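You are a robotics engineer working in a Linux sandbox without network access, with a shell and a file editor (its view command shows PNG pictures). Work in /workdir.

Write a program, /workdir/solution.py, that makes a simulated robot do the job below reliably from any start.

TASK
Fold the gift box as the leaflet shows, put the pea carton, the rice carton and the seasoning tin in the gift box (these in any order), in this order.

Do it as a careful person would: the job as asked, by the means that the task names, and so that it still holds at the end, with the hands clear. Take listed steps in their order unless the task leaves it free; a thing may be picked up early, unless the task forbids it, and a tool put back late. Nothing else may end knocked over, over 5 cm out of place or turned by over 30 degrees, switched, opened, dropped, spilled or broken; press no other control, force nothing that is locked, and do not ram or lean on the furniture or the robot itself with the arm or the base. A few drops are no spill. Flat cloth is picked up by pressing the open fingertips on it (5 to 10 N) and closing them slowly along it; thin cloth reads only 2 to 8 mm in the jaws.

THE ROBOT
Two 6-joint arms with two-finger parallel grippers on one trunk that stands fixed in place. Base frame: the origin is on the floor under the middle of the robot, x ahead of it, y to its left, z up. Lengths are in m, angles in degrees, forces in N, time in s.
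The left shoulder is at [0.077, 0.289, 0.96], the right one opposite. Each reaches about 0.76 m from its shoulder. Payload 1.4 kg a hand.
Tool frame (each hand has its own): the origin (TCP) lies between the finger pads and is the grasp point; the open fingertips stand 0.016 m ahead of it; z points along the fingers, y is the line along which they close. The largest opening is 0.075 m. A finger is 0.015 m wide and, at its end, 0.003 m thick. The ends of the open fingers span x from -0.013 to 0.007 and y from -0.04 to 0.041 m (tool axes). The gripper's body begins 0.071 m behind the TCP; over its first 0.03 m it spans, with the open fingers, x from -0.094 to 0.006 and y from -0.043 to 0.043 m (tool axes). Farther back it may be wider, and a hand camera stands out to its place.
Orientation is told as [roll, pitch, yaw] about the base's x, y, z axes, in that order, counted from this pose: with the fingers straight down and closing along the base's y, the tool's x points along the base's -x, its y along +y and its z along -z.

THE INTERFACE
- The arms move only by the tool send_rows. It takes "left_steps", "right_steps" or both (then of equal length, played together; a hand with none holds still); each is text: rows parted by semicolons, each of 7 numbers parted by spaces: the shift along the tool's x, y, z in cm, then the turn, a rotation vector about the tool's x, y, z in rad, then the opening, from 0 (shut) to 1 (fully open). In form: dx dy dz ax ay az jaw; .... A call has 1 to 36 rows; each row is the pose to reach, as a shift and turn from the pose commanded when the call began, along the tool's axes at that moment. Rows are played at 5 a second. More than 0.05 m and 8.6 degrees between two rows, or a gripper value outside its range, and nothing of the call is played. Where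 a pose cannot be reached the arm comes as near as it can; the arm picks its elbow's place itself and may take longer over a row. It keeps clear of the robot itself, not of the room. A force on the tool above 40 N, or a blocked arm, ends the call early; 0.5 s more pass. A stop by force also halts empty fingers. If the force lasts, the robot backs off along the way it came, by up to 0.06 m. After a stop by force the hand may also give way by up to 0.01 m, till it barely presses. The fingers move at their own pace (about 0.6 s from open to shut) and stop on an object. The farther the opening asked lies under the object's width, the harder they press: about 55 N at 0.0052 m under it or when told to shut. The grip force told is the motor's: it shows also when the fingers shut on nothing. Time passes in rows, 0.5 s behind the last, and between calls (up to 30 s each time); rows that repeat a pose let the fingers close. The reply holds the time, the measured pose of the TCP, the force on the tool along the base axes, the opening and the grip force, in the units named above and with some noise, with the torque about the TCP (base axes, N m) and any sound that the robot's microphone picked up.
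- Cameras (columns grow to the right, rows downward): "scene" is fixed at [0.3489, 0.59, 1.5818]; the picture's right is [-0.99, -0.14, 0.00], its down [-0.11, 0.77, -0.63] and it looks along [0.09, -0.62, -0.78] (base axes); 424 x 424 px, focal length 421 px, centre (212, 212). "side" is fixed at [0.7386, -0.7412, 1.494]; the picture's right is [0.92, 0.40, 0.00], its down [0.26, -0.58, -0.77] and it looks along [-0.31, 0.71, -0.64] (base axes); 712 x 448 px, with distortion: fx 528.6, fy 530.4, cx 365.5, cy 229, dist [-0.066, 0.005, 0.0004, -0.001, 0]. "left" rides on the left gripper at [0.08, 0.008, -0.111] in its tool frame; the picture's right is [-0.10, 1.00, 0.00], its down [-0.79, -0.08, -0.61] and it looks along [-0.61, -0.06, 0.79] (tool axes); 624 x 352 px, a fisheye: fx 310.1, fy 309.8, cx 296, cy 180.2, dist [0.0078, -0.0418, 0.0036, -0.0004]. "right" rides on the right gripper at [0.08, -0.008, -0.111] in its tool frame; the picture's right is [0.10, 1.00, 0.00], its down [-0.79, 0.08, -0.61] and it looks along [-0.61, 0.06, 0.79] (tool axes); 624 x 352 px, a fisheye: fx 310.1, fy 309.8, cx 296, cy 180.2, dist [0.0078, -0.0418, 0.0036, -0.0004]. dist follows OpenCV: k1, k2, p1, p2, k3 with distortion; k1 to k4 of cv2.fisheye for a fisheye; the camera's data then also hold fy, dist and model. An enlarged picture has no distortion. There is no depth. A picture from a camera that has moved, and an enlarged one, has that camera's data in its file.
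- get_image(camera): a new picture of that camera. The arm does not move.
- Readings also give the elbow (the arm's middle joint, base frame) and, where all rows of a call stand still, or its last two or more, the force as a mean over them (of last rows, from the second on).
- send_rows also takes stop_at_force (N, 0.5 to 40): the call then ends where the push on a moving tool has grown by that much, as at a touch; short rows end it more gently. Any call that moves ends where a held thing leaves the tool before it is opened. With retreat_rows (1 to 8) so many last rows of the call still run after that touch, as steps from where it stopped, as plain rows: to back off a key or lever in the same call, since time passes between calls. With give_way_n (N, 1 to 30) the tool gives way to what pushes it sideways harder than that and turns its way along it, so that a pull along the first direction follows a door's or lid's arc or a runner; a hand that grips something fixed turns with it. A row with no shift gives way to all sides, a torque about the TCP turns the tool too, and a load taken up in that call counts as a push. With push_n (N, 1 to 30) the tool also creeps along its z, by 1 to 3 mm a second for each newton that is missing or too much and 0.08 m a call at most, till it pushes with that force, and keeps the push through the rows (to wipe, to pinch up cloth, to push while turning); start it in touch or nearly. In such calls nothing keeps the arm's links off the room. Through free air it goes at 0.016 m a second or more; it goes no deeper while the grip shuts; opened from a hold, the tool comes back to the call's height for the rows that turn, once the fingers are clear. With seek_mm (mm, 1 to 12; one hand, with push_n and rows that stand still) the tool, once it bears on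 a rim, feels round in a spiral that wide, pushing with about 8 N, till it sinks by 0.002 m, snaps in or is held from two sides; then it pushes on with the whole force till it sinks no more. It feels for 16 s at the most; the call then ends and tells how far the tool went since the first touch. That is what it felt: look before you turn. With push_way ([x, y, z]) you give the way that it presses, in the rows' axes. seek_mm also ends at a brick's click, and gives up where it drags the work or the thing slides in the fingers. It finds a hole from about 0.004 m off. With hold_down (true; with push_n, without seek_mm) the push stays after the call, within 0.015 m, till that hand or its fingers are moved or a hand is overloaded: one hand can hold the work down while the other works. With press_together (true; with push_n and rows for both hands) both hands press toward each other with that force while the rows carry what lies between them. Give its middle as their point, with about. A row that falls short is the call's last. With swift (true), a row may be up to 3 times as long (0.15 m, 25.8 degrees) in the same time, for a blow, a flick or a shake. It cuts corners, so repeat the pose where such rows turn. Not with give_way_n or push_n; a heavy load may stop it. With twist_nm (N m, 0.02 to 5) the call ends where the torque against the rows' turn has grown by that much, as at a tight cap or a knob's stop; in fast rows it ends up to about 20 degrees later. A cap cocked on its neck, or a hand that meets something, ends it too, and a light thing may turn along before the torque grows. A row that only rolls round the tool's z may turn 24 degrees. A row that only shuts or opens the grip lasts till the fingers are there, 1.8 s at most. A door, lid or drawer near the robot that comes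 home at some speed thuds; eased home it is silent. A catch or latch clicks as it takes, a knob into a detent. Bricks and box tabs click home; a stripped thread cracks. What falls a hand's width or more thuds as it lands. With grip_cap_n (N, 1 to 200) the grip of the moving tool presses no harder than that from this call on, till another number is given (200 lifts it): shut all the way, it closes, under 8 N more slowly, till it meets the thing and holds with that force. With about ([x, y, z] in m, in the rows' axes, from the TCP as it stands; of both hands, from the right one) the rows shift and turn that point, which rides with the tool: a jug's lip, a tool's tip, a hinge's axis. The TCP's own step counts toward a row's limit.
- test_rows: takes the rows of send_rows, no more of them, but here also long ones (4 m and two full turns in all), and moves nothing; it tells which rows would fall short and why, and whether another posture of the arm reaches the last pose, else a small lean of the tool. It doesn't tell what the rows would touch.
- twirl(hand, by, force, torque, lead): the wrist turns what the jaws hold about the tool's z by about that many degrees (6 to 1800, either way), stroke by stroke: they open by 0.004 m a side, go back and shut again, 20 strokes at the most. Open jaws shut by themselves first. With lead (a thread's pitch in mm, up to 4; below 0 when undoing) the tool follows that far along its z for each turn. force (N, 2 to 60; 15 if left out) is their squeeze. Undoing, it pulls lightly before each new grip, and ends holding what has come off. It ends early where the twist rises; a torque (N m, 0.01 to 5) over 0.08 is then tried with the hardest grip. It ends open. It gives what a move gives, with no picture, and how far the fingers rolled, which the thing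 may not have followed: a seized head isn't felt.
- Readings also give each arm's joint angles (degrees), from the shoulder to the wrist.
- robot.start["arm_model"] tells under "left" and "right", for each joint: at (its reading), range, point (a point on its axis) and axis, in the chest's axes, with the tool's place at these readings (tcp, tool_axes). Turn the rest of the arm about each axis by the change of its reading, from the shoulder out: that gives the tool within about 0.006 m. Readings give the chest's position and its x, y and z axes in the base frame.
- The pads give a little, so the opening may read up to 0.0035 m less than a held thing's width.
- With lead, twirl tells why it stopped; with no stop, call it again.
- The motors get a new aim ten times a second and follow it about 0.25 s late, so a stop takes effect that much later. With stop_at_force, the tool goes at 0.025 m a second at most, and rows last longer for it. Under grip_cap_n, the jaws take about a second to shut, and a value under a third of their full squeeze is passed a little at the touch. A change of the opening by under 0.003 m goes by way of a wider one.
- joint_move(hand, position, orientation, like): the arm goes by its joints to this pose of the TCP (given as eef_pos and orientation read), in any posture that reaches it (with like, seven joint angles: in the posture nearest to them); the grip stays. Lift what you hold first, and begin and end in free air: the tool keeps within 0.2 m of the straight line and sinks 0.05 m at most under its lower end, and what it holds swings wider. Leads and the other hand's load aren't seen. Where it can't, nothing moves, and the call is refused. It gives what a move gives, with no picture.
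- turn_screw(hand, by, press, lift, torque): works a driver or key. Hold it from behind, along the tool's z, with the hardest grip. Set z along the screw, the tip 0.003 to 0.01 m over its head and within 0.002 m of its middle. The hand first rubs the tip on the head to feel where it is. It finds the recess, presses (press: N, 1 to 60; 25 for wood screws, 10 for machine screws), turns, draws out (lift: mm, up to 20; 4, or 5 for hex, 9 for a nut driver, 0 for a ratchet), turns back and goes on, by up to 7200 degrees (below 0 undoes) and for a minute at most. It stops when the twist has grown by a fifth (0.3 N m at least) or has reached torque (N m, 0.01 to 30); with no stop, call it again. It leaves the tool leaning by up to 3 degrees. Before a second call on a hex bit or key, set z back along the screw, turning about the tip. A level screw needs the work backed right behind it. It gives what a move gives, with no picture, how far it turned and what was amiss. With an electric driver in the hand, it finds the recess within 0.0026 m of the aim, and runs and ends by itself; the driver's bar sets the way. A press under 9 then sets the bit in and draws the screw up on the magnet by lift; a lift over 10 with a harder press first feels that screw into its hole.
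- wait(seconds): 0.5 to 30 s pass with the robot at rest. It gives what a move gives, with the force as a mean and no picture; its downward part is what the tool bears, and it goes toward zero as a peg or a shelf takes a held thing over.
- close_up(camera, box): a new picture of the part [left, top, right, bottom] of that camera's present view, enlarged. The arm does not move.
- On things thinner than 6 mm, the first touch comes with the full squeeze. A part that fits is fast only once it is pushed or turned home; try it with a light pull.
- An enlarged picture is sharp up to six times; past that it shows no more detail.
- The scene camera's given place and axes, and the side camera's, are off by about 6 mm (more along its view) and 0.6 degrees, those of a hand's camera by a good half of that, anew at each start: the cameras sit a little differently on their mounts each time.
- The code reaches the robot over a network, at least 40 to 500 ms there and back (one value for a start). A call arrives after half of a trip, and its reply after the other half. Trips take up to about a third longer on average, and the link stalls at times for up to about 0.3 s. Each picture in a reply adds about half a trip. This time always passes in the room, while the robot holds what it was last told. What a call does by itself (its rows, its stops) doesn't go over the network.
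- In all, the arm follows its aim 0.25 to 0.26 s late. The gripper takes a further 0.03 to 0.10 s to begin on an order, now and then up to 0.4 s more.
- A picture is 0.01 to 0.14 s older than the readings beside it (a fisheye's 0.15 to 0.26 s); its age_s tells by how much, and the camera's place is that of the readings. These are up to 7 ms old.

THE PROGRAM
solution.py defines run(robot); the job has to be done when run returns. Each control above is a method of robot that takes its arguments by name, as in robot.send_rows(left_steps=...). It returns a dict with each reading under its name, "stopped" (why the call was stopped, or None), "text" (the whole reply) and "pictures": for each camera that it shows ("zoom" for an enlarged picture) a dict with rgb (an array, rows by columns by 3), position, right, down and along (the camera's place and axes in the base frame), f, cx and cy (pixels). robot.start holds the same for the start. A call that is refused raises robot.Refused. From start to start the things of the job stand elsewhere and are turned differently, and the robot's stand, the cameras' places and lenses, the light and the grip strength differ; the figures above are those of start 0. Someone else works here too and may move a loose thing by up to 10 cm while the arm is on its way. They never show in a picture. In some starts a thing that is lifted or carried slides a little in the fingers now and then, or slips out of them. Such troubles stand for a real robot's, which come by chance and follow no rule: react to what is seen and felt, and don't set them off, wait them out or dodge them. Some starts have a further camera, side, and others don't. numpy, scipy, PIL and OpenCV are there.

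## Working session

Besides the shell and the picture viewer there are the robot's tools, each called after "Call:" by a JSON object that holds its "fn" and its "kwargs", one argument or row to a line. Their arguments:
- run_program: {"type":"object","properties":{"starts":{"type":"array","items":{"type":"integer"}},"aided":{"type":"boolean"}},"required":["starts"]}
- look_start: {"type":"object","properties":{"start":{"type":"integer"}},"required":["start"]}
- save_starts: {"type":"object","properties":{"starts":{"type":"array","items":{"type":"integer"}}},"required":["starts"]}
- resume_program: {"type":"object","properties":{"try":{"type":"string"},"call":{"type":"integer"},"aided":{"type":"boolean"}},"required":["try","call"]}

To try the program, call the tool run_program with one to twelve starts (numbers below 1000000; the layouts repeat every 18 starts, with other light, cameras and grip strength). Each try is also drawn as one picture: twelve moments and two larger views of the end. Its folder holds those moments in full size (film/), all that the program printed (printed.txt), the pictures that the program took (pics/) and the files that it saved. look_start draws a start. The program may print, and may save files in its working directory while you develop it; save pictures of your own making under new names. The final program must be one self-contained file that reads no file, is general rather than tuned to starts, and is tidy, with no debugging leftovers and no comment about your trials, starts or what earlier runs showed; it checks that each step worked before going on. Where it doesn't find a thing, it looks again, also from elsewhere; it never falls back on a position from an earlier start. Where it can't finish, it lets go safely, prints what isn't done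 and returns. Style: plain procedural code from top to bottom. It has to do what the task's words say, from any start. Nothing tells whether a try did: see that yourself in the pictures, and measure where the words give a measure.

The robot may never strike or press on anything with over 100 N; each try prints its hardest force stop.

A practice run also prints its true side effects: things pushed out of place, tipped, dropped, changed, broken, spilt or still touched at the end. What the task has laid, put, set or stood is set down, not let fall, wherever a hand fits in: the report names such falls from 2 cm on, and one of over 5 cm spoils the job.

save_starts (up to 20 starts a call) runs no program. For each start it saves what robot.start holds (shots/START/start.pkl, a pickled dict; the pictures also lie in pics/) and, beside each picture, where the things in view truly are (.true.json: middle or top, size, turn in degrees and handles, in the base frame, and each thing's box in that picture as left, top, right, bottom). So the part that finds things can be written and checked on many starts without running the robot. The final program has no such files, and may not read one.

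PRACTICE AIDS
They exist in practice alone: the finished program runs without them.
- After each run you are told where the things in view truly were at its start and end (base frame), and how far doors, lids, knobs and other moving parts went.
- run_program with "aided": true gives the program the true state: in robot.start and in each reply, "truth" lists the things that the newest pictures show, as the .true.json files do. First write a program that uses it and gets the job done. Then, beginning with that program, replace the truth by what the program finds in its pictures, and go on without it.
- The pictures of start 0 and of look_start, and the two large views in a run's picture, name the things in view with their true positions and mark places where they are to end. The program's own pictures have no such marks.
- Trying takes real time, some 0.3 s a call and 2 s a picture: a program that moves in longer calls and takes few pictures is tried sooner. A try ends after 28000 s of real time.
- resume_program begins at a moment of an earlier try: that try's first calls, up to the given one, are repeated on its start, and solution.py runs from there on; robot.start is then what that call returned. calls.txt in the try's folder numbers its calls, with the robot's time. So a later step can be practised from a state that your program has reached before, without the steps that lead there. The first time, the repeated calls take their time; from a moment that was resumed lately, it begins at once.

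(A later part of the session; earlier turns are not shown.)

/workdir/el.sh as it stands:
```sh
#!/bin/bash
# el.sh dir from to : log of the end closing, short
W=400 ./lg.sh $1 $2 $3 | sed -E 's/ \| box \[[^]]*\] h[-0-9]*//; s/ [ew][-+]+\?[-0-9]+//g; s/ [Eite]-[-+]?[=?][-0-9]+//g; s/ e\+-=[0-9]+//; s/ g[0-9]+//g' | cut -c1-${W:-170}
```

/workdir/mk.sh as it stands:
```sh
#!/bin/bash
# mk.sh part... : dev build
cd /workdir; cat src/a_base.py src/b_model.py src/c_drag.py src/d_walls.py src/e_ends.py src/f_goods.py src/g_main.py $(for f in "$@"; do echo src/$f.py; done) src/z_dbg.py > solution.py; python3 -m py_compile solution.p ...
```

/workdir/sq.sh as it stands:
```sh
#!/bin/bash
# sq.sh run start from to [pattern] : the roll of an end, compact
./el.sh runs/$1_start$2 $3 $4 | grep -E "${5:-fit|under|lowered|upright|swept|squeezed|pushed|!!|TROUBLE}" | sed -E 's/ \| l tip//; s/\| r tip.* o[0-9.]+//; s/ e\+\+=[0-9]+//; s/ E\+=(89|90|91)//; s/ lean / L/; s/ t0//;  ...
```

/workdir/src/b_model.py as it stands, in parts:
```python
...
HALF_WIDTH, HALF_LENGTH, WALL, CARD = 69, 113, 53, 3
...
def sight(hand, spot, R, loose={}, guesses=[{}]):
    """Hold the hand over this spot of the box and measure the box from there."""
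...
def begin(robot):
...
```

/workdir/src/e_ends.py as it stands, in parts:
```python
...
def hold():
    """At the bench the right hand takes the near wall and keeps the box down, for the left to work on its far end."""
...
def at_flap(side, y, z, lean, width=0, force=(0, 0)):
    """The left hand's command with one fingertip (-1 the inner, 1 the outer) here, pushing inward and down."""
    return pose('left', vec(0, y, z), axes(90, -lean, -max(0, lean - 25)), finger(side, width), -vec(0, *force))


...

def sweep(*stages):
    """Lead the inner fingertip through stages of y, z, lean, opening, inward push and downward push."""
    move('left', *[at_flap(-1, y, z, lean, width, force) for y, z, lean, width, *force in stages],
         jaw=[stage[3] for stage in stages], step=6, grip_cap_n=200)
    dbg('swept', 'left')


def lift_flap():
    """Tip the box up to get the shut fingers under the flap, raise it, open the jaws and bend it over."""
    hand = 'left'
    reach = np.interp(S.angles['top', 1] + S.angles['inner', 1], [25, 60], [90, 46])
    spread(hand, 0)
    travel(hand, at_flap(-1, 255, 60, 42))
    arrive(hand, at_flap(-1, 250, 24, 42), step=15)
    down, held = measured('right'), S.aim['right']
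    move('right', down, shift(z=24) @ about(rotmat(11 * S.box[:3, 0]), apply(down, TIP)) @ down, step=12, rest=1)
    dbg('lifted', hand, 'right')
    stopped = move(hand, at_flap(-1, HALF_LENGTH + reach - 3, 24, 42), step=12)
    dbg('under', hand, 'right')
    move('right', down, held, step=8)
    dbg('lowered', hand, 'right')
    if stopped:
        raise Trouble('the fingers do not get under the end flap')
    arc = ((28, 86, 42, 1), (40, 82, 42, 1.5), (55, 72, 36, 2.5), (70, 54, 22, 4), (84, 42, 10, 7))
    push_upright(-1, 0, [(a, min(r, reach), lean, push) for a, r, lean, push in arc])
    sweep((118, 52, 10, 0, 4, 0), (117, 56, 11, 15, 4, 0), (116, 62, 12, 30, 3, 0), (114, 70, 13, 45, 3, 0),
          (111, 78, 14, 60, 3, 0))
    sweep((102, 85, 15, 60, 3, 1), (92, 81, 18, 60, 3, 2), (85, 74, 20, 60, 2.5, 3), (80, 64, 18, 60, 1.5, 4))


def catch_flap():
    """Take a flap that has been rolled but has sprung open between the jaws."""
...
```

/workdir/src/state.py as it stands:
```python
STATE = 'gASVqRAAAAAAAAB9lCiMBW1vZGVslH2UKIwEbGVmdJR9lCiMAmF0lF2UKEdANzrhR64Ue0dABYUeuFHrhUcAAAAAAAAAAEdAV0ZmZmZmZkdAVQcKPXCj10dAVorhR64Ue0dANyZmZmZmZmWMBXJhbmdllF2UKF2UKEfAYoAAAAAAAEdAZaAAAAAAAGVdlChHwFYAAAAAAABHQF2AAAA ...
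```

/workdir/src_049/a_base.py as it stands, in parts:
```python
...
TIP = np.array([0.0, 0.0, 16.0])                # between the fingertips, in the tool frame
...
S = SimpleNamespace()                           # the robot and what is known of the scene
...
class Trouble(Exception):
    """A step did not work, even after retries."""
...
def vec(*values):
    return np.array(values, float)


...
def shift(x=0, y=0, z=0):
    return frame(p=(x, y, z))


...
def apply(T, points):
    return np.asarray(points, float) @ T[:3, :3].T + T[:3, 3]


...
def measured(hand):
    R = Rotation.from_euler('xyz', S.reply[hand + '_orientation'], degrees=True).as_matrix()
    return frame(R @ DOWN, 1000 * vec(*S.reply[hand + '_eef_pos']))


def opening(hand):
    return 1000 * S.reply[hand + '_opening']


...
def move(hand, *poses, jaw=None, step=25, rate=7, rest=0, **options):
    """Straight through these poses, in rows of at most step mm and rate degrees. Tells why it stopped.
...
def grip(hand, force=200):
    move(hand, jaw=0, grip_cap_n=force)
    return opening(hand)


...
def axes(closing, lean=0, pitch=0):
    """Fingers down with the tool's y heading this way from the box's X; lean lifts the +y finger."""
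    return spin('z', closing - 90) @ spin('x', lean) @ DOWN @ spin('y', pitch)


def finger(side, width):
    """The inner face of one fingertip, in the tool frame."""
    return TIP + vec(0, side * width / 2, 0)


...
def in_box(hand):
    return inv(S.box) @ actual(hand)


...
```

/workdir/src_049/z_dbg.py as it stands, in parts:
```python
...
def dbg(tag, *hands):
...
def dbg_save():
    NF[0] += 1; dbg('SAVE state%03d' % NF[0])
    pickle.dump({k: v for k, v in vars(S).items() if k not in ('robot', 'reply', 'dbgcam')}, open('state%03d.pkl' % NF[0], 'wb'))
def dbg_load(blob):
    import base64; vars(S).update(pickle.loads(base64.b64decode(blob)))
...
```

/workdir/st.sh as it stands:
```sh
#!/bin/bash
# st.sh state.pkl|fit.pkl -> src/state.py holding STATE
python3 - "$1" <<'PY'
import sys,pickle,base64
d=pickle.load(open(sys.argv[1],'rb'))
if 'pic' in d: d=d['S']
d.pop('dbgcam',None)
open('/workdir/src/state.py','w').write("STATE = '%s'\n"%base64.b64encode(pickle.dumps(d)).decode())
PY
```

```bash
cd /workdir && awk '$1>458 && $1<467' runs/052_start32/moves.txt | cut -c1-170; echo; awk '$1>368 && $1<381' runs/052_start28/moves.txt | cut -c1-170; echo; awk '$1>490 && $1<500' runs/052_start34/moves.txt | cut -c1-170 | head -12; grep -h "fit.* E+" runs/052_start{34,33,21,18}/log.txt | cut -c1-110 | head -20
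```

```text
459.0 l at [366.  349.1 758.6] rpy [-2.3 -1.1 -2.3] aim-at [-0.2 -3.1 -3.9] rot [-0.9  0.   0.4] F [-0.3 -0.3  2.7] M [0.28, -0.11, -0.21] o8.5 g52 q [ -9.  35. 114.  31.
461.5 l at [365.6 350.8 755. ] rpy [-2.2 -1.1 -2.4] aim-at [-12.5  -3.1 -31.6] rot [-1.   1.7  0.2] F [-0.2  0.  20.2] M [0.03, -0.04, -0.05] o9.0 g13 q [ -9.  35. 114.  
464.5 l at [365.8 349.8 757.9] rpy [-2.1 -1.2 -2.6] aim-at [-0.2  1.1 -3. ] rot [-0.1  0.1  0.2] F [ 0.4 -1.1  3.1] M [0.05, -0.11, -0.04] o9.1 g10 q [ -9.  35. 114.  31.
466.2 l at [365.9 342.9 757.2] rpy [-3.2 -1.2 -2.1] aim-at [-0.2  0.6 -6.5] rot [0.1 0.1 0.2] F [ 1.6 -1.3  3.3] M [-0.05, 0.02, -0.02] o26.2 g1 q [ -8.  35. 114.  31.  8

369.0 l at [354.6 362.6 777.6] rpy [ 4.4 -2.9  0.2] aim-at [-4.  -3.2 -6.6] rot [0.  0.8 1. ] F [-2.3  1.4  4.3] M [-0.08, -0.22, -0.23] o8.7 g36 q [ -9.  28. 119.  29.  
371.4 l at [354.3 361.6 774.5] rpy [ 4.1 -2.9  0.2] aim-at [-19.7 -10.3 -32.6] rot [-2.6  3.3  1.4] F [ 1.5  1.4 22.3] M [-0.08, -0.07, -0.25] o8.7 g35 q [ -9.  29. 119. 
374.4 l at [355.2 363.5 778. ] rpy [ 4.4 -3.   0. ] aim-at [-1.  -1.9 -3.5] rot [-0.3  0.1  0.2] F [ 1.2 -0.2  4.6] M [-0.04, -0.02, -0.15] o8.7 g36 q [ -9.  28. 118.  30
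376.0 l at [351.8 357.4 769.3] rpy [ 4.4 -2.3  1.4] aim-at [-1.1 -1.4 -2.2] rot [ 0.   0.2 -0.2] F [-0.5  0.3  0.8] M [-0.04, 0.04, 0.0] o25.8 g0 q [ -8.  30. 119.  28.  
377.0 l at [351.9 361.7 769.3] rpy [ 5.2 -2.3  0.5] aim-at [-1.2 -5.7 -2.2] rot [-0.7  0.2  0.7] F [-0.9  2.5  1.3] M [-0.41, -0.24, -0.18] o8.7 g59 q [ -8.  30. 119.  28
379.4 l at [351.  361.9 765.4] rpy [ 4.7 -2.3  0.5] aim-at [-16.4 -11.2 -27.2] rot [-3.2  2.6  1.1] F [-0.2  0.1 17.8] M [-0.05, -0.02, -0.14] o9.0 g16 q [ -8.  30. 120. 

491.9 l at [343.8 353.  768.8] rpy [ 3.  -1.8 -1.5] aim-at [-14.2  -8.8 -24. ] rot [-2.7  2.2  1. ] F [ 1.3  0.6 16.4] M [-0.04, 0.03, -0.17] o9.0 g13 q [ -8.  29. 121.  
494.8 l at [343.4 353.6 770.9] rpy [ 3.2 -1.7 -1.7] aim-at [ 0.4 -0.6 -2.4] rot [-0.2 -0.1  0.2] F [-2.4 -0.4  0.8] M [-0.03, -0.13, -0.09] o9.3 g11 q [ -8.  28. 121.  28
495.9 l at [344.3 353.6 770.8] rpy [ 3.3 -1.9 -1.7] aim-at [-0.5 -0.6 -2.3] rot [-0.3  0.1  0.2] F [-0.2 -0.6  0. ] M [-0.02, 0.01, 0.0] o30.3 g0 q [ -8.  28. 121.  28.  
497.3 l at [342.  353.2 855.7] rpy [ 3.2 -1.3 -1.6] aim-at [ 1.8 -0.2  2.8] rot [-0.2 -0.5  0.1] F [-1.1  0.5 -1.7] M [-0.02, -0.05, -0.01] o30.3 g0 q [ -8.  17. 114.  47
498.8 l at [344.1 353.9 846.9] rpy [  1.4   2.5 -90.4] aim-at [ 0.  -0.7  1.1] rot [-0.1 -0.4 -0.3] F [ 1.6  0.5 -0.4] M [-0.01, 0.04, 0.05] o30.3 g0 q [ -0.  10. 126.  4
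 446 fit46 126/0.000 d[-1.  -0.9 -2.5 -0.5  0.3  0.4] sd[2.  1.5 1.3] E+ -0~2(0) t+ -1~4(-0) i+ -0~4(0)
 510 fit47 86/0.000 d[ 7.3  1.4  0.6 -0.1  0.  -1.2] sd[2.6 1.1 1.7] E+ 89~1(89) t+ 87~5(86) i+ 93~5(93)
 552 fit51 162/0.000 d[-10.2   4.5   1.7   2.1  -2.6  -1.2] sd[1.6 1.4 1.3] E+ 1~2(0) t+ -1~4(1) i+ -0~4(1)
 605 fit53 139/0.006 d[-6.5  8.7 -4.1  0.5  0.7 -0.9] sd[1.8 1.3 1.4] E+ 57~2(51) t+ 21~4(52) i+ 10~4(1)
 647 fit55 143/0.005 d[-7.2  8.6 -0.6 -0.1 -0.5 -1.1] sd[1.6 1.2 1.3] E+ 57~2(51) t+ 21~4(53) i+ 10~4(2)
 688 fit57 143/0.009 d[-5.5  8.2 -0.2  0.1  0.6 -0.7] sd[1.7 1.3 1.3] E+ 57~1(51) t+ 21~4(53) i+ 10~4(2)
 491 fit41 121/0.000 d[-0.5 -4.2  0.9  0.5  0.2  0.2] sd[1.7 1.4 1.2] E+ 2~2(0) t+ 1~4(0) i+ 1~4(-0)
 550 fit42 93/0.000 d[ 9.2 -0.2  0.3 -0.4 -0.1 -1.4] sd[2.4 1.  1.7] E+ 89~1(89) t+ 87~5(88) i+ 93~5(91)
 603 fit46 118/0.000 d[-2.7 -5.9  3.7  2.2 -0.4  1.1] sd[1.8 1.3 1.2] E+ 4~2(0) t+ 2~4(1) i+ 2~4(1)
 669 fit48 128/0.028 d[  1.2   3.  -11.3  -1.7   1.1  -0.8] sd[2.2 2.  1.6] E+ 44~2(51) t+ 44~5(51) i+ 55~5(10
 715 fit49 104/0.000 d[-4.5  1.7  3.7 -0.4 -0.5 -1.2] sd[2.1 1.1 1.6] E+ 88~1(89) t+ 87~5(87) i+ 93~5(92)
 355 fit33 129/0.000 d[ 2.5 -5.1 -2.3  0.5  1.3  0.7] sd[1.8 1.3 1.2] E+ 1~2(0) t+ 1~4(0) i+ 2~4(-0)
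 406 fit34 73/0.000 d[ 7.8  0.1 -0.8 -0.8  0.1 -1.8] sd[2.6 2.  1.8] E+ 86~2(89) t+ 87~5(87) i+ 93~5(92)
 449 fit38 151/0.000 d[-9.5 -0.6  0.8  2.  -2.  -3.8] sd[1.9 1.6 1.4] E+ 2~2(0) t+ 1~4(1) i+ 1~4(1)
 504 fit40 172/0.026 d[-8.1  6.4 -3.8 -0.1 -0.2 -3.5] sd[2.  1.9 1.7] E+ 49~2(51) t+ 48~3(53) i+ 56~5(3)
 546 fit41 124/0.000 d[ 1.3  0.9 -2.3 -0.2 -0.2 -0.5] sd[2.7 1.4 1.8] E+ 87~1(89) t+ 87~5(89) i+ 93~5(91)
 538 fit69 120/0.000 d[11.1 -3.5  0.3 -0.1  0.3  4. ] sd[2.1 1.5 1.2] E+ -1~2(0) t+ -1~4(0) i+ 0~4(-0)
 582 fit70 90/0.000 d[ 5.7  2.1 -0.3  0.1  0.3 -1.7] sd[2.8 1.2 1.6] E+ 88~1(89) t+ 87~5(87) i+ 93~5(92)
 620 fit74 135/0.000 d[-3.6  7.   7.8  1.1 -2.8  5.7] sd[2.  1.3 1. ] E+ 4~2(0) t+ 1~4(1) i+ 1~4(1)
 688 fit79 123/0.013 d[  1.6   1.8 -15.5  -0.2   0.1   5.5] sd[1.6 2.6 1.3] E+ 51~3(50) t+ 19~4(49) i+ 8~5(1)
```

```bash
cd /workdir
grep -E " 4(39|4[0-4])\.[0-9] s" runs/052_start32/calls.txt; ./st.sh runs/052_start32/fit044.pkl
cat > src/x6.py <<'E'


def run(robot):
    begin(robot); dbg_load(STATE); hand = 'left'
    S.aim['left'] = measured('left')
    sight('left', vec(-30, 125, 130), axes(90), {('end', 1): 5, ('top', 1): 5, ('inner', 1): 5}, [{('end', 1): 50, ('top', 1): 45, ('inner', 1): 55}])
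    catch_flap()
    sweep((78, 61, 16, 50, 2, 4), (78, 58, 14, 40, 3, 4), (77, 48, 8, 36, 4, 4), (80, 35, 0, 36, 4, 3), (83, 25, 0, 32, 3, 2))
    height = 12
    sweep((87, height + 4, 0, 32, 1, 2), (91, height, 0, 26, 0, 2))
    width = grip(hand); dbg('squeezed', hand)
    S.box = S.box @ shift(y=apply(in_box(hand), TIP)[1] - (HALF_LENGTH + 1.5 - width / 2))
    dbg_save()
    for c in (9, 9, 9):
        move(hand, jaw=c); dbg('jaw %s' % c, hand)
    move(hand, at_flap(-1, 109.5, height, 0, force=(0, 14)), step=5, rest=2); dbg('pushed', hand)
E
./mk.sh state x6
```

```text
286 439.7 s send_rows
287 440.7 s send_rows
288 441.7 s joint_move
289 441.8 s get_image
290 443.9 s send_rows
```

Call:
{"fn": "resume_program", "kwargs": {
  "try": "052_start32",
  "call": 289,
  "aided": true
}}

```text
start 32: the program ran to its end; ended at 463 s after 14 calls; force stops 0; side effects: gift front is still touched; gift left side is still touched; gift left inner is still touched; picture: runs/053_start32/film.png
truly, at the start (base frame, m): gift box middle [0.41, 0.142, 0.741], turned -94.0 degrees; pea carton middle [0.53, -0.313, 0.772], turned -153.0 degrees; gift box inside top [0.414, 0.142, 0.743], turned -94.0 degrees; rice carton middle [0.492, -0.238, 0.772], turned -153.0 degrees; seasoning tin middle [0.615, -0.223, 0.772], turned 117.0 degrees; gift box right front ear middle [0.306, 0.008, 0.741], turned to 0.0 degrees (shut 90.0, open 0.0); gift box front wall middle [0.314, 0.149, 0.741], turned to 0.0 degrees (shut 90.0, open 0.0); gift box right outer wall middle [0.401, 0.003, 0.741], turned to 0.0 degrees (shut 90.0, open 0.0); gift box right wall top middle [0.399, -0.027, 0.741], turned to 0.0 degrees (shut 90.0, open 0.0); gift box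 right inner wall middle [0.397, -0.056, 0.741], turned to 0.0 degrees (shut 90.0, open 0.0); gift box left front ear middle [0.325, 0.289, 0.741], turned to 0.0 degrees (shut 90.0, open 0.0); gift box right back ear middle [0.495, -0.004, 0.741], turned to 0.0 degrees (shut 90.0, open 0.0); gift box back wall middle [0.505, 0.136, 0.741], turned to 0.0 degrees (shut 90.0, open 0.0); gift box left outer wall middle [0.419, 0.282, 0.741], turned to 0.0 degrees (shut 90.0, open 0.0); gift box left wall top middle [0.421, 0.312, 0.741], turned to 0.0 degrees (shut 90.0, open 0.0); gift box left inner wall middle [0.423, 0.341, 0.741], turned to 0.0 degrees (shut 90.0, open 0.0)
truly, at the end (base frame, m): gift box middle [0.356, 0.236, 0.741], turned -94.0 degrees; pea carton middle [0.53, -0.313, 0.772], turned -153.0 degrees; gift box inside top [0.36, 0.235, 0.743], turned -94.0 degrees; rice carton middle [0.492, -0.238, 0.772], turned -153.0 degrees; seasoning tin middle [0.615, -0.223, 0.772], turned 117.0 degrees; gift box left wall top middle [0.364, 0.346, 0.794], turned to 95.6 degrees (shut 90.0, open 0.0); gift box left outer wall middle [0.364, 0.349, 0.768], turned to 88.9 degrees (shut 90.0, open 0.0); gift box left inner wall middle [0.363, 0.334, 0.769], turned to 64.9 degrees (shut 90.0, open 0.0); gift box left back ear middle [0.401, 0.343, 0.766], turned to 89.6 degrees (shut 90.0, open 0.0); gift box left front ear middle [0.323, 0.349, 0.769], turned to 89.5 degrees (shut 90.0, open 0.0); gift box right front ear middle [0.308, 0.129, 0.769], turned to 89.2 degrees (shut 90.0, open 0.0); gift box front wall middle [0.285, 0.241, 0.768], turned to 85.3 degrees (shut 90.0, open 0.0); gift box right outer wall middle [0.346, 0.096, 0.742], turned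 to 0.5 degrees (shut 90.0, open 0.0); gift box right back ear middle [0.386, 0.121, 0.766], turned to 86.1 degrees (shut 90.0, open 0.0); gift box back wall middle [0.424, 0.231, 0.768], turned to 90.7 degrees (shut 90.0, open 0.0); gift box right wall top middle [0.344, 0.066, 0.742], turned to 1.1 degrees (shut 90.0, open 0.0)
truly, parts that move: gift box right front ear turns from 90 (shut) to 0 (open) degrees: 0 at the start, -2.3 to 154.2 on the way, 89.2 at the end; gift box front wall turns from 90 (shut) to 0 (open) degrees: 0 at the start, 0 to 136.2 on the way, 85.3 at the end; gift box right outer wall turns from 90 (shut) to 0 (open) degrees: 0 at the start, 0 to 3.4 on the way, 0.5 at the end; gift box right wall top turns from 90 (shut) to 0 (open) degrees: 0 at the start, 0 to 1.4 on the way, 1.1 at the end; gift box right inner wall turns from 90 (shut) to 0 (open) degrees: 0 at the start, 0 to 1.1 on the way, 1.1 at the end; gift box left front ear turns from 90 (shut) to 0 (open) degrees: 0 at the start, -2.3 to 160.2 on the way, 89.5 at the end; gift box right back ear turns from 90 (shut) to 0 (open) degrees: 0 at the start, -65.3 to 147.3 on the way, 86.1 at the end; gift box back wall turns from 90 (shut) to 0 (open) degrees: 0 at the start, -0.1 to 158.6 on the way, 90.7 at the end
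```

```bash
cd /workdir && sed -E 's/ \| box \[[^]]*\] h[-0-9]*//; s/ [ew][-+]+\?[-0-9]+//g; s/ [Eite]-[-+]?[=?][-0-9]+//g' runs/053_start32/log.txt | tail -9 | cut -c1-150; tail -5 runs/053_start32/calls.txt; tail -4 runs/053_start32/moves.txt | cut -c1-160
```

```text
 454 swept | l tip [ 2.1 96.8 50.3] lean -13.5 F [-1.  0.  1.] o36.6 g2 t1 e+-=86 e++=90 E+=90 i+=32 t+=87 w-=84 w+=91
   !! ['stopped in row 2 (left hand): the held thing left the tool; the commanded pose is now the measured one']
 455 swept | l tip [ 1.8 98.  50. ] lean -12.7 F [1. 1. 1.] o35.0 g1 t1 e+-=86 e++=90 E+=89 i+=32 t+=89 w-=84 w+=91
 457 squeezed | l tip [  2.5 104.7  49. ] lean -11.3 F [-0.  1.  1.] o14.9 g47 t2 e+-=86 e++=90 E+=89 i+=64 t+=96 w-=86 w+=91
 457 SAVE state002
 458 jaw 9 | l tip [  2.5 107.   49. ] lean -11.3 F [-1.  1.  1.] o14.9 g48 t2 e+-=86 e++=90 E+=89 i+=64 t+=96 w-=86 w+=91
 458 jaw 9 | l tip [  2.5 107.   49. ] lean -11.3 F [0. 2. 0.] o14.8 g47 t2 e+-=86 e++=90 E+=89 i+=64 t+=96 w-=86 w+=91
 459 jaw 9 | l tip [  2.5 107.   49. ] lean -11.3 F [-0.  1.  1.] o14.8 g47 t2 e+-=86 e++=90 E+=89 i+=65 t+=96 w-=86 w+=91
 463 pushed | l tip [  2.1 106.7  40.1] lean -2.4 F [ 1.  2. 31.] o15.0 g48 t0 e+-=86 e++=90 E+=89 i+=65 t+=96 w-=85 w+=91
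299 456.6 s send_rows
300 457.5 s send_rows
301 458.3 s send_rows
302 459.1 s send_rows
303 462.6 s send_rows
454.9 l at [369.4 342.1 794.6] rpy [-16.   -1.5  -2.2] aim-at [ -2.4   2.9 -40.4] rot [12.9  0.3  0.5] F [1.3 0.8 1. ] M [0.0, -0.06, 0.03] o35.0 g1 q [-14.  33
456.6 l at [370.3 348.4 793.7] rpy [-14.6  -1.7  -2.7] aim-at [-0.9 -6.3  0.9] rot [-1.4  0.3  0.5] F [-0.1  0.6  0.7] M [0.05, -0.05, -0.18] o14.9 g47 q [-14. 
462.6 l at [369.9 345.6 785.2] rpy [-5.7 -1.  -2.9] aim-at [ -9.    1.8 -48.5] rot [2.5 0.9 0.8] F [ 0.9  2.2 30.8] M [-0.36, 0.06, -0.24] o15.0 g48 q [-10.  32
462.6 r at [280.1 175.  787.2] rpy [ -6.8 -28.2  86.8] aim-at [-0.6  0.2  0.4] rot [-0.2 -0.7  0.6] F [ 2.   2.2 -1.1] M [-0.46, 0.78, -0.09] o2.4 g52 q [ 66.  
```

```bash
cd /workdir && python3 - <<'E'
p='src/e_ends.py'; s=open(p).read()
a=s.index('def sweep(*stages):'); b=s.index('def lift_flap():')
s=s[:a]+'''def sweep(*stages):
    """Lead the inner fingertip through stages of y, z, lean, opening, inward push and downward push.

    A call also ends where the flap loses touch with one finger; the sweep then goes on from there."""
    for _ in range(5):
        stopped = move('left', *[at_flap(-1, y, z, lean, width, force) for y, z, lean, width, *force in stages],
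                       jaw=[stage[3] for stage in stages], step=6, grip_cap_n=200)
        dbg('swept', 'left')
        if not stopped:
            return
        if 'force' in stopped:
            break
        tip = apply(in_box('left'), finger(-1, opening('left')))[1:]
        stages = stages[np.argmin([np.linalg.norm(tip - stage[:2]) for stage in stages]):]
    raise Trouble('the end flap resists')


'''+s[b:]
open(p,'w').write(s)
E
python3 - <<'E'
import re
t=open('/workdir/runs/053_start32/log.txt').read()
print(re.findall(r"stopped in row[^']*",t))
E
grep -n "stopped" src/a_base.py | head; ./sq.sh 053 32 440 456
sed -i "s/    for c in (9, 9, 9):/    dbg(repr(S.reply.get('stopped')))\n    for c in (9, 9, 9):/" src/x6.py; ./mk.sh state x6
```

```text
['stopped in row 8 (left hand): the held thing left the tool; the commanded pose is now the measured one', 'stopped in row 2 (left hand): the held thing left the tool; the commanded pose is now the measured one']
161:    if reply.get('stopped'):
163:    return reply.get('stopped')
189:    """Straight through these poses, in rows of at most step mm and rate degrees. Tells why it stopped.
207:        stopped = take_reply(S.robot.send_rows(**{hand + '_steps': text}, **options))
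208:        if stopped:
209:            return stopped
215:    stopped = move(hand, T, **options)
216:    if not stopped:
220:            stopped = move(hand, frame(rotmat(0.7 * twist) @ T[:3, :3], T[:3, 3] + 0.8 * way))
221:    return stopped
 443 fit1 114/0 E+ 44~3(51) t+ 44~5(50) i+ 56~5(2)
 450 upright [1 88 57] L-33 F [1 6 -0] o60 i 9 t 76 w-=83 w 91
 452 swept [2 86 53] L-22 F [-2 3 2] o60 t1 i 14 t 80 w-=83 w 91
 !! ['stopped in row 8 (left hand): the held thing left the tool; the commanded pose is no
 454 swept [2 96 50] L-13 F [-1 0 1] o36 t1 i 32 t 87 w-=84 w 91
 !! ['stopped in row 2 (left hand): the held thing left the tool; the commanded pose is no
 455 swept [1 98 50] L-12 F [1 1 1] o35 t1 i 32 t 89 w-=84 w 91
```

Call:
{"fn": "resume_program", "kwargs": {
  "try": "052_start32",
  "call": 289,
  "aided": true
}}

```text
start 32: the program ran to its end; ended at 466 s after 16 calls; force stops 0; side effects: gift is still touched; gift front is still touched; gift left side is still touched; gift left inner is still touched; picture: runs/054_start32/film.png
truly, at the start (base frame, m): gift box middle [0.41, 0.142, 0.741], turned -94.0 degrees; pea carton middle [0.53, -0.313, 0.772], turned -153.0 degrees; gift box inside top [0.414, 0.142, 0.743], turned -94.0 degrees; rice carton middle [0.492, -0.238, 0.772], turned -153.0 degrees; seasoning tin middle [0.615, -0.223, 0.772], turned 117.0 degrees; gift box right front ear middle [0.306, 0.008, 0.741], turned to 0.0 degrees (shut 90.0, open 0.0); gift box front wall middle [0.314, 0.149, 0.741], turned to 0.0 degrees (shut 90.0, open 0.0); gift box right outer wall middle [0.401, 0.003, 0.741], turned to 0.0 degrees (shut 90.0, open 0.0); gift box right wall top middle [0.399, -0.027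, 0.741], turned to 0.0 degrees (shut 90.0, open 0.0); gift box right inner wall middle [0.397, -0.056, 0.741], turned to 0.0 degrees (shut 90.0, open 0.0); gift box left front ear middle [0.325, 0.289, 0.741], turned to 0.0 degrees (shut 90.0, open 0.0); gift box right back ear middle [0.495, -0.004, 0.741], turned to 0.0 degrees (shut 90.0, open 0.0); gift box back wall middle [0.505, 0.136, 0.741], turned to 0.0 degrees (shut 90.0, open 0.0); gift box left outer wall middle [0.419, 0.282, 0.741], turned to 0.0 degrees (shut 90.0, open 0.0); gift box left wall top middle [0.421, 0.312, 0.741], turned to 0.0 degrees (shut 90.0, open 0.0); gift box left inner wall middle [0.423, 0.341, 0.741], turned to 0.0 degrees (shut 90.0, open 0.0)
truly, at the end (base frame, m): gift box middle [0.356, 0.234, 0.741], turned -94.0 degrees; pea carton middle [0.53, -0.313, 0.772], turned -153.0 degrees; gift box inside top [0.36, 0.234, 0.743], turned -94.0 degrees; rice carton middle [0.492, -0.238, 0.772], turned -153.0 degrees; seasoning tin middle [0.615, -0.223, 0.772], turned 117.0 degrees; gift box left outer wall middle [0.364, 0.347, 0.768], turned to 89.9 degrees (shut 90.0, open 0.0); gift box left inner wall middle [0.363, 0.341, 0.771], turned to 108.7 degrees (shut 90.0, open 0.0); gift box left back ear middle [0.401, 0.341, 0.766], turned to 89.6 degrees (shut 90.0, open 0.0); gift box left wall top middle [0.364, 0.344, 0.796], turned to 71.4 degrees (shut 90.0, open 0.0); gift box left front ear middle [0.323, 0.347, 0.77], turned to 89.6 degrees (shut 90.0, open 0.0); gift box right front ear middle [0.307, 0.127, 0.77], turned to 89.2 degrees (shut 90.0, open 0.0); gift box front wall middle [0.284, 0.24, 0.768], turned to 83.9 degrees (shut 90.0, open 0.0); gift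 box right outer wall middle [0.345, 0.095, 0.742], turned to 0.5 degrees (shut 90.0, open 0.0); gift box right back ear middle [0.385, 0.12, 0.766], turned to 86.0 degrees (shut 90.0, open 0.0); gift box back wall middle [0.424, 0.229, 0.768], turned to 90.8 degrees (shut 90.0, open 0.0); gift box right wall top middle [0.343, 0.065, 0.742], turned to 1.1 degrees (shut 90.0, open 0.0)
truly, parts that move: gift box right front ear turns from 90 (shut) to 0 (open) degrees: 0 at the start, 0 to 89.3 on the way, 89.2 at the end; gift box front wall turns from 90 (shut) to 0 (open) degrees: 0 at the start, 0 to 84.8 on the way, 83.9 at the end; gift box right outer wall turns from 90 (shut) to 0 (open) degrees: 0 at the start, 0 to 0.5 on the way, 0.5 at the end; gift box right wall top turns from 90 (shut) to 0 (open) degrees: 0 at the start, 0 to 1.2 on the way, 1.1 at the end; gift box right inner wall turns from 90 (shut) to 0 (open) degrees: 0 at the start, 0 to 1.1 on the way, 1.1 at the end; gift box left front ear turns from 90 (shut) to 0 (open) degrees: 0 at the start, 0 to 96 on the way, 89.6 at the end; gift box right back ear turns from 90 (shut) to 0 (open) degrees: 0 at the start, 0 to 86.1 on the way, 86 at the end; gift box back wall turns from 90 (shut) to 0 (open) degrees: 0 at the start, 0 to 90.8 on the way, 90.8 at the end
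```

```bash
cd /workdir && d=$(ls -d runs/*_start32 | tail -1); echo $d; sed -E 's/ \| box \[[^]]*\] h[-0-9]*//; s/ [ew][-+]+\?[-0-9]+//g; s/ [Eite]-[-+]?[=?][-0-9]+//g; s/ e\+[-+]=[0-9]+//g' $d/log.txt | tail -12 | cut -c1-130; tail -6 $d/calls.txt
```

```text
runs/054_start32
 454 swept | l tip [ 2.1 97.6 50.7] lean -13.4 F [1. 1. 1.] o37.4 g7 t1 E+=90 i+=29 t+=88 w-=85 w+=91
   !! ['stopped in row 9 (left hand): the held thing left the tool; the commanded pose is now the measured one']
 456 swept | l tip [ 2.8 95.2 37.5] lean -1.2 F [ 0. -0.  1.] o35.5 g0 t1 E+=88 i+=49 t+=91 w-=85 w+=91
 458 swept | l tip [ 2.9 94.7 32. ] lean -1.3 F [0. 2. 4.] o29.9 g3 t1 E+=89 i+=57 t+=91 w-=85 w+=91
 460 swept | l tip [  1.3 100.4  16. ] lean -0.7 F [-1. -1.  2.] o25.9 g2 t1 E+=89 i+=71 t+=91 w-=85 w+=91
 462 squeezed | l tip [  1.8 107.1  15.2] lean 0.5 F [-0. -1.  3.] o8.6 g52 t0 E+=90 i+=110 t+=71 w-=84 w+=91
 462 SAVE state002
 462 None
 463 jaw 9 | l tip [  0.5 110.3  13.2] lean 0.6 F [ 1. -0. -1.] o12.7 g8 t0 E+=90 i+=108 t+=70 w-=84 w+=91
 464 jaw 9 | l tip [  0.5 109.6  13. ] lean 0.5 F [0. 1. 2.] o9.5 g7 t0 E+=90 i+=110 t+=70 w-=84 w+=91
 464 jaw 9 | l tip [  0.5 109.6  13.1] lean 0.5 F [-1.  0.  1.] o9.4 g7 t0 E+=90 i+=110 t+=70 w-=84 w+=91
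 466 pushed | l tip [  0.7 110.1  11.4] lean 0.3 F [ 1. -0. 10.] o9.4 g7 t0 E+=90 i+=109 t+=71 w-=84 w+=91
300 460.1 s send_rows
301 461.5 s send_rows
302 462.9 s send_rows
303 463.7 s send_rows
304 464.5 s send_rows
305 466.3 s send_rows
```

```bash
cd /workdir && ls && wc -l src/*.py && cat src/e_ends.py
```

```text
__pycache__
cam.py
dev.py
e1.py
e2.py
e3.py
e4.py
el.sh
ev.py
geo.py
harness.py
last.sh
lg.sh
log.txt
mk.sh
mont.py
moves.txt
ortho.py
pics
refit.py
runs
shots
sm.sh
solution.py
sq.sh
src
src_049
src_ctx4
src_ctx5
src_ctx6
st.sh
start0
t1.py
t10.py
t11.py
t12.py
t13.py
t14.py
t2.py
t3.py
t4.py
t5.py
t6.py
t7.py
t8.py
t9.py
v
v.png
vf.py
vis.py
  291 src/a_base.py
  332 src/b_model.py
   67 src/c_drag.py
  105 src/d_walls.py
  269 src/e_ends.py
  253 src/f_goods.py
   84 src/g_main.py
    1 src/state.py
   23 src/x1.py
   16 src/x2.py
   19 src/x3.py
    9 src/x4.py
   16 src/x5.py
   17 src/x6.py
   73 src/z_dbg.py
 1575 total


# ---------------------------------------------------------------- moving the box by a wall

def swap_ends():
    """Count the box's sides and ends from the other end."""
    S.box = S.box @ turn('z', 180)
    S.angles = {(name[0], *(-side for side in name[1:])): angle for name, angle in S.angles.items()}


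def free_walls():
    """How unsure the long walls' angles are; a closed end holds them upright."""
    return {('wall', s): 3 for s in SIDES if max(S.angles['end', e] for e in SIDES) < 75}


def take_wall(hand, s, along, R, height=28):
    point = vec(s * (HALF_WIDTH + height / np.tan(np.radians(S.angles['wall', s]))), along, height)
    travel(hand, pose(hand, point, R, TIP + UP * 70))
    move(hand, pose(hand, point, R, TIP + UP * 35), jaw=50)
    arrive(hand, pose(hand, point, R), step=12)
    width = grip(hand)
    dbg('take', hand)
    if not 1 < width < 6:
        raise Trouble('the %s hand missed the wall' % hand)


def let_go(hand, width=30):
    relax(hand)
    spread(hand, width)
    move(hand, S.aim[hand] @ shift(z=-70))


def carry(goal):
    """Slide the box to a pose by one long wall, turning it where its flaps have room."""
    hand = 'left'
    release()

    def path(twist):
        stops = [S.box, goal]
        if abs(twist) > 60:
            stops[1:1] = [level_frame(*S.turning_spot, heading(S.box) + share * twist) for share in (0.25, 0.5, 0.75)]
        return [between(start, end, share) for start, end in zip(stops, stops[1:])
                for share in np.linspace(0, 1, int(abs(wrap(heading(end) - heading(start))) / 7) + 2)[1:]]

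    def space(s, R, twist):
        return room(hand, *[box @ frame(R, (s * HALF_WIDTH, 0, 45)) for box in [S.box, *path(twist)[::-4]]])

    twist = wrap(heading(goal) - heading(S.box))
    s, R, twist = max([(s, axes(closing), way) for s in SIDES if S.angles['wall', s] > 60 for closing in (0, 180)
                       for way in (twist, twist - 360 * np.sign(twist)) if abs(way) < 200], key=lambda way: space(*way))
    dbg('carry s %d twist %.0f room %.0f' % (s, twist, space(s, R, twist)))
    spread(hand)
    sight(hand, vec(0, 0, 120), R, free_walls())
    take_wall(hand, s, 0, R)
    held = inv(S.box) @ S.aim[hand]
    move(hand, *[box @ held for box in path(twist)], step=18)
    arrive(hand, S.aim[hand])
    S.box = goal
    dbg('carried', hand)
    let_go(hand)


def hold():
    """At the bench the right hand takes the near wall and keeps the box down, for the left to work on its far end."""
    for _ in range(3):
        if S.holding:
            return
        if apart(S.box, S.bench) > 40:
            carry(S.bench)
        travel('left', pose('left', vec(0, 200, 150), axes(90)))
        spread('right')
        sight('right', vec(-30, -200, 135), axes(180), free_walls())
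        if apart(S.box, S.bench) > 40:
            park('right')
            continue
        take_wall('right', -1, -55, axes(180, -4, -30))     # a wall leaning inward would bar the end's top strip
        press('right', TIP, 8)
        dbg('held', 'right')
        S.holding = True
    if not S.holding:
        raise Trouble('the box does not stay where it is put')


def park(hand):
    x, y, yaw = {'left': (330, 430, 0), 'right': (320, -300, 0)}[hand]
    travel(hand, frame(spin('z', yaw) @ DOWN, (x, y, S.table + 220)))


def release():
    if S.holding:
        S.holding = False
        let_go('right')
        park('right')


# ---------------------------------------------------------------- the ears and the ends

def look_at_ears():
    """Measure the far ears from beyond them, where they stand out against the table unless they are in."""
    ears = [('ear', s, 1) for s in SIDES]
    guesses = [{}] + [{ear: angle} for ear in ears for angle in (75, 0) if abs(angle - S.angles[ear]) > 30]
    loose = {**{ear: 6 for ear in ears if S.angles[ear] < 80}, **{('wall', s): 2 for s in SIDES}}
    spread('left')
    sight('left', vec(0, 165, 120), axes(0), loose, guesses)


def fold_ear(s):
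    """Take an ear between the jaws, swing it in as far as it goes and hold it there till the crease has set."""
    hand, lever, height = 'left', 42, 31
    angle = S.angles['ear', s, 1]
    first, hinge = max(angle, 5), vec(s * HALF_WIDTH, EAR_HINGE, height)
    R = lambda a: axes(90 - 90 * s + s * min(a, 163))
    swung = lambda a: pose(hand, hinge + lever * vec(-s * sin(a), cos(a), 0), R(a))
    lean = s * height / np.tan(np.radians(S.angles['wall', s]))
    spot = hinge + vec(lean - s * lever * sin(angle), lever * cos(angle), 0)
    travel(hand, pose(hand, spot + UP * 60, R(first)))
    move(hand, pose(hand, spot + UP * 35, R(first)), jaw=50)
    arrive(hand, pose(hand, spot, R(first)), step=12)
    move(hand, swung(first), jaw=0, step=5, rest=3, grip_cap_n=200)
    dbg('ear', hand)
    if opening(hand) > 1:
        move(hand, *map(swung, np.linspace(first, 178, int((178 - first) / 6.5) + 2)))
        wait(6)
        dbg('ear over', hand, 'right')
    if opening(hand) > 1:
        move(hand, *map(swung, np.linspace(170, 90, 13)))
        S.angles['ear', s, 1] = 90
    else:
        S.angles['ear', s, 1] = min(angle + 40, 75)
    spread(hand, 25)
    rise(hand, 70)


def fold_ears():
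    hold()
    for _ in range(7):
        look_at_ears()
        out = [s for s in SIDES if S.angles['ear', s, 1] < 80]
        if not out:
            return
        fold_ear(out[0])
    raise Trouble('an ear does not stay in')


def at_flap(side, y, z, lean, width=0, force=(0, 0)):
    """The left hand's command with one fingertip (-1 the inner, 1 the outer) here, pushing inward and down."""
    return pose('left', vec(0, y, z), axes(90, -lean, -max(0, lean - 25)), finger(side, width), -vec(0, *force))


def push_upright(side, width, stages):
    """Swing the outer end wall up against the ears; where it stops tells where the end of the box is.

    A stage is the fingertip's angle and radius about the hinge, the hand's lean and its push."""
    move('left', *[at_flap(side, HALF_LENGTH + r * cos(a), r * sin(a), lean, width, (push, 0))
                   for a, r, lean, push in stages], step=10, rest=1)
    dbg('upright', 'left')
    offset = apply(in_box('left'), finger(side, width))[1] - (HALF_LENGTH + (4.5 if side < 0 else 1.5))
    if abs(offset) > 25:
        raise Trouble('the end flap does not come upright')
    S.box = S.box @ shift(y=offset)


def sweep(*stages):
    """Lead the inner fingertip through stages of y, z, lean, opening, inward push and downward push.

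    A call also ends where the flap loses touch with one finger; the sweep then goes on from there."""
    for _ in range(5):
        stopped = move('left', *[at_flap(-1, y, z, lean, width, force) for y, z, lean, width, *force in stages],
                       jaw=[stage[3] for stage in stages], step=6, grip_cap_n=200)
        dbg('swept', 'left')
        if not stopped:
            return
        if 'force' in stopped:
            break
        tip = apply(in_box('left'), finger(-1, opening('left')))[1:]
        stages = stages[np.argmin([np.linalg.norm(tip - stage[:2]) for stage in stages]):]
    raise Trouble('the end flap resists')


def lift_flap():
    """Tip the box up to get the shut fingers under the flap, raise it, open the jaws and bend it over."""
    hand = 'left'
    reach = np.interp(S.angles['top', 1] + S.angles['inner', 1], [25, 60], [90, 46])
    spread(hand, 0)
    travel(hand, at_flap(-1, 255, 60, 42))
    arrive(hand, at_flap(-1, 250, 24, 42), step=15)
    down, held = measured('right'), S.aim['right']
    move('right', down, shift(z=24) @ about(rotmat(11 * S.box[:3, 0]), apply(down, TIP)) @ down, step=12, rest=1)
    dbg('lifted', hand, 'right')
    stopped = move(hand, at_flap(-1, HALF_LENGTH + reach - 3, 24, 42), step=12)
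    dbg('under', hand, 'right')
    move('right', down, held, step=8)
    dbg('lowered', hand, 'right')
    if stopped:
        raise Trouble('the fingers do not get under the end flap')
    arc = ((28, 86, 42, 1), (40, 82, 42, 1.5), (55, 72, 36, 2.5), (70, 54, 22, 4), (84, 42, 10, 7))
    push_upright(-1, 0, [(a, min(r, reach), lean, push) for a, r, lean, push in arc])
    sweep((118, 52, 10, 0, 4, 0), (117, 56, 11, 15, 4, 0), (116, 62, 12, 30, 3, 0), (114, 70, 13, 45, 3, 0),
          (111, 78, 14, 60, 3, 0))
    sweep((102, 85, 15, 60, 3, 1), (92, 81, 18, 60, 3, 2), (85, 74, 20, 60, 2.5, 3), (80, 64, 18, 60, 1.5, 4))


def catch_flap():
    """Take a flap that has been rolled but has sprung open between the jaws."""
    hand, width = 'left', 60
    spread(hand, width)
    start = at_flap(1, 178, 24, 42, width)
    travel(hand, start @ shift(z=-60))
    move(hand, start, step=12)
    push_upright(1, width, ((40, 44, 42, 1), (55, 43, 42, 2), (70, 42, 38, 4), (86, 40, 32, 7)))
    sweep((62, 63, 22, width, 4, 2))


def lock_end():
    """Close the jaws on the double wall low down, and slide the pads down it to take the tabs into their slots."""
    hand = 'left'
    sweep((78, 61, 16, 50, 2, 4), (78, 58, 14, 40, 3, 4), (77, 48, 8, 36, 4, 4), (80, 35, 0, 36, 4, 3), (83, 25, 0, 32, 3, 2))
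    for height in (13, 9, 17):
        sweep((87, height + 4, 0, 32, 1, 2), (91, height, 0, 26, 0, 2))
        width = grip(hand)
        dbg('squeezed', hand)
        if not 7 < width < 18:
            raise Trouble('the jaws are not round the double wall')
        S.box = S.box @ shift(y=apply(in_box(hand), TIP)[1] - (HALF_LENGTH + 1.5 - width / 2))
        if width < 11:
            move(hand, at_flap(-1, 109.5, height, 0, force=(0, 24)), jaw=0, step=5, rest=2, grip_cap_n=12)
            dbg('pushed', hand)
            move(hand, rest=4, grip_cap_n=8)
            relax(hand)
        if S.clicks:
            break
    spread(hand, 30)
    dbg('open', hand)
    rise(hand, 90)


def seat_end():
    """Press the top of the double wall with both fingertips, over the tabs."""
    hand, R, at = 'left', axes(0), TIP - vec(3, 0, 0)
    travel(hand, pose(hand, vec(0, 108, 90), R, at))
    arrive(hand, pose(hand, vec(0, 108, 70), R, at), jaw=70)
    move(hand, *[pose(hand, vec(0, 108, 56), R, at, -UP * force) for force in (4, 10, 16, 20)], step=4, rest=1)
    dbg('top', hand)
    relax(hand)
    rise(hand, 60)


def close_end():
    """Roll the end wall over the ears till both its tabs have clicked home."""
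    folds = [(kind, 1) for kind in ('end', 'top', 'inner')]
    shut, *shapes = [dict(zip(folds, angles)) for angles in ((90, 87, 93), (0, 0, 0), (0, 60, 5), (45, 15, 5), (50, 45, 55))]
    for tries_left in (3, 2, 1, 0):
        hold()
        spread('left')
        sight('left', vec(-30, 125, 130), axes(90), {fold: 5 for fold in folds}, [shut] * bool(S.clicks) + shapes)
        if S.angles['end', 1] > 75 and S.clicks >= min(2, tries_left):
            S.angles.update({**shut, **{('wall', s): 89 for s in SIDES}})
            S.clicks = 0
            return
        if not tries_left:
            raise Trouble('the tabs of an end wall have not clicked home')
        if S.angles['inner', 1] < 30:
            lift_flap()
        else:
            catch_flap()
        S.angles.update({('ear', s, 1): 90 for s in SIDES})
        lock_end()
        if S.clicks:
            seat_end()
```

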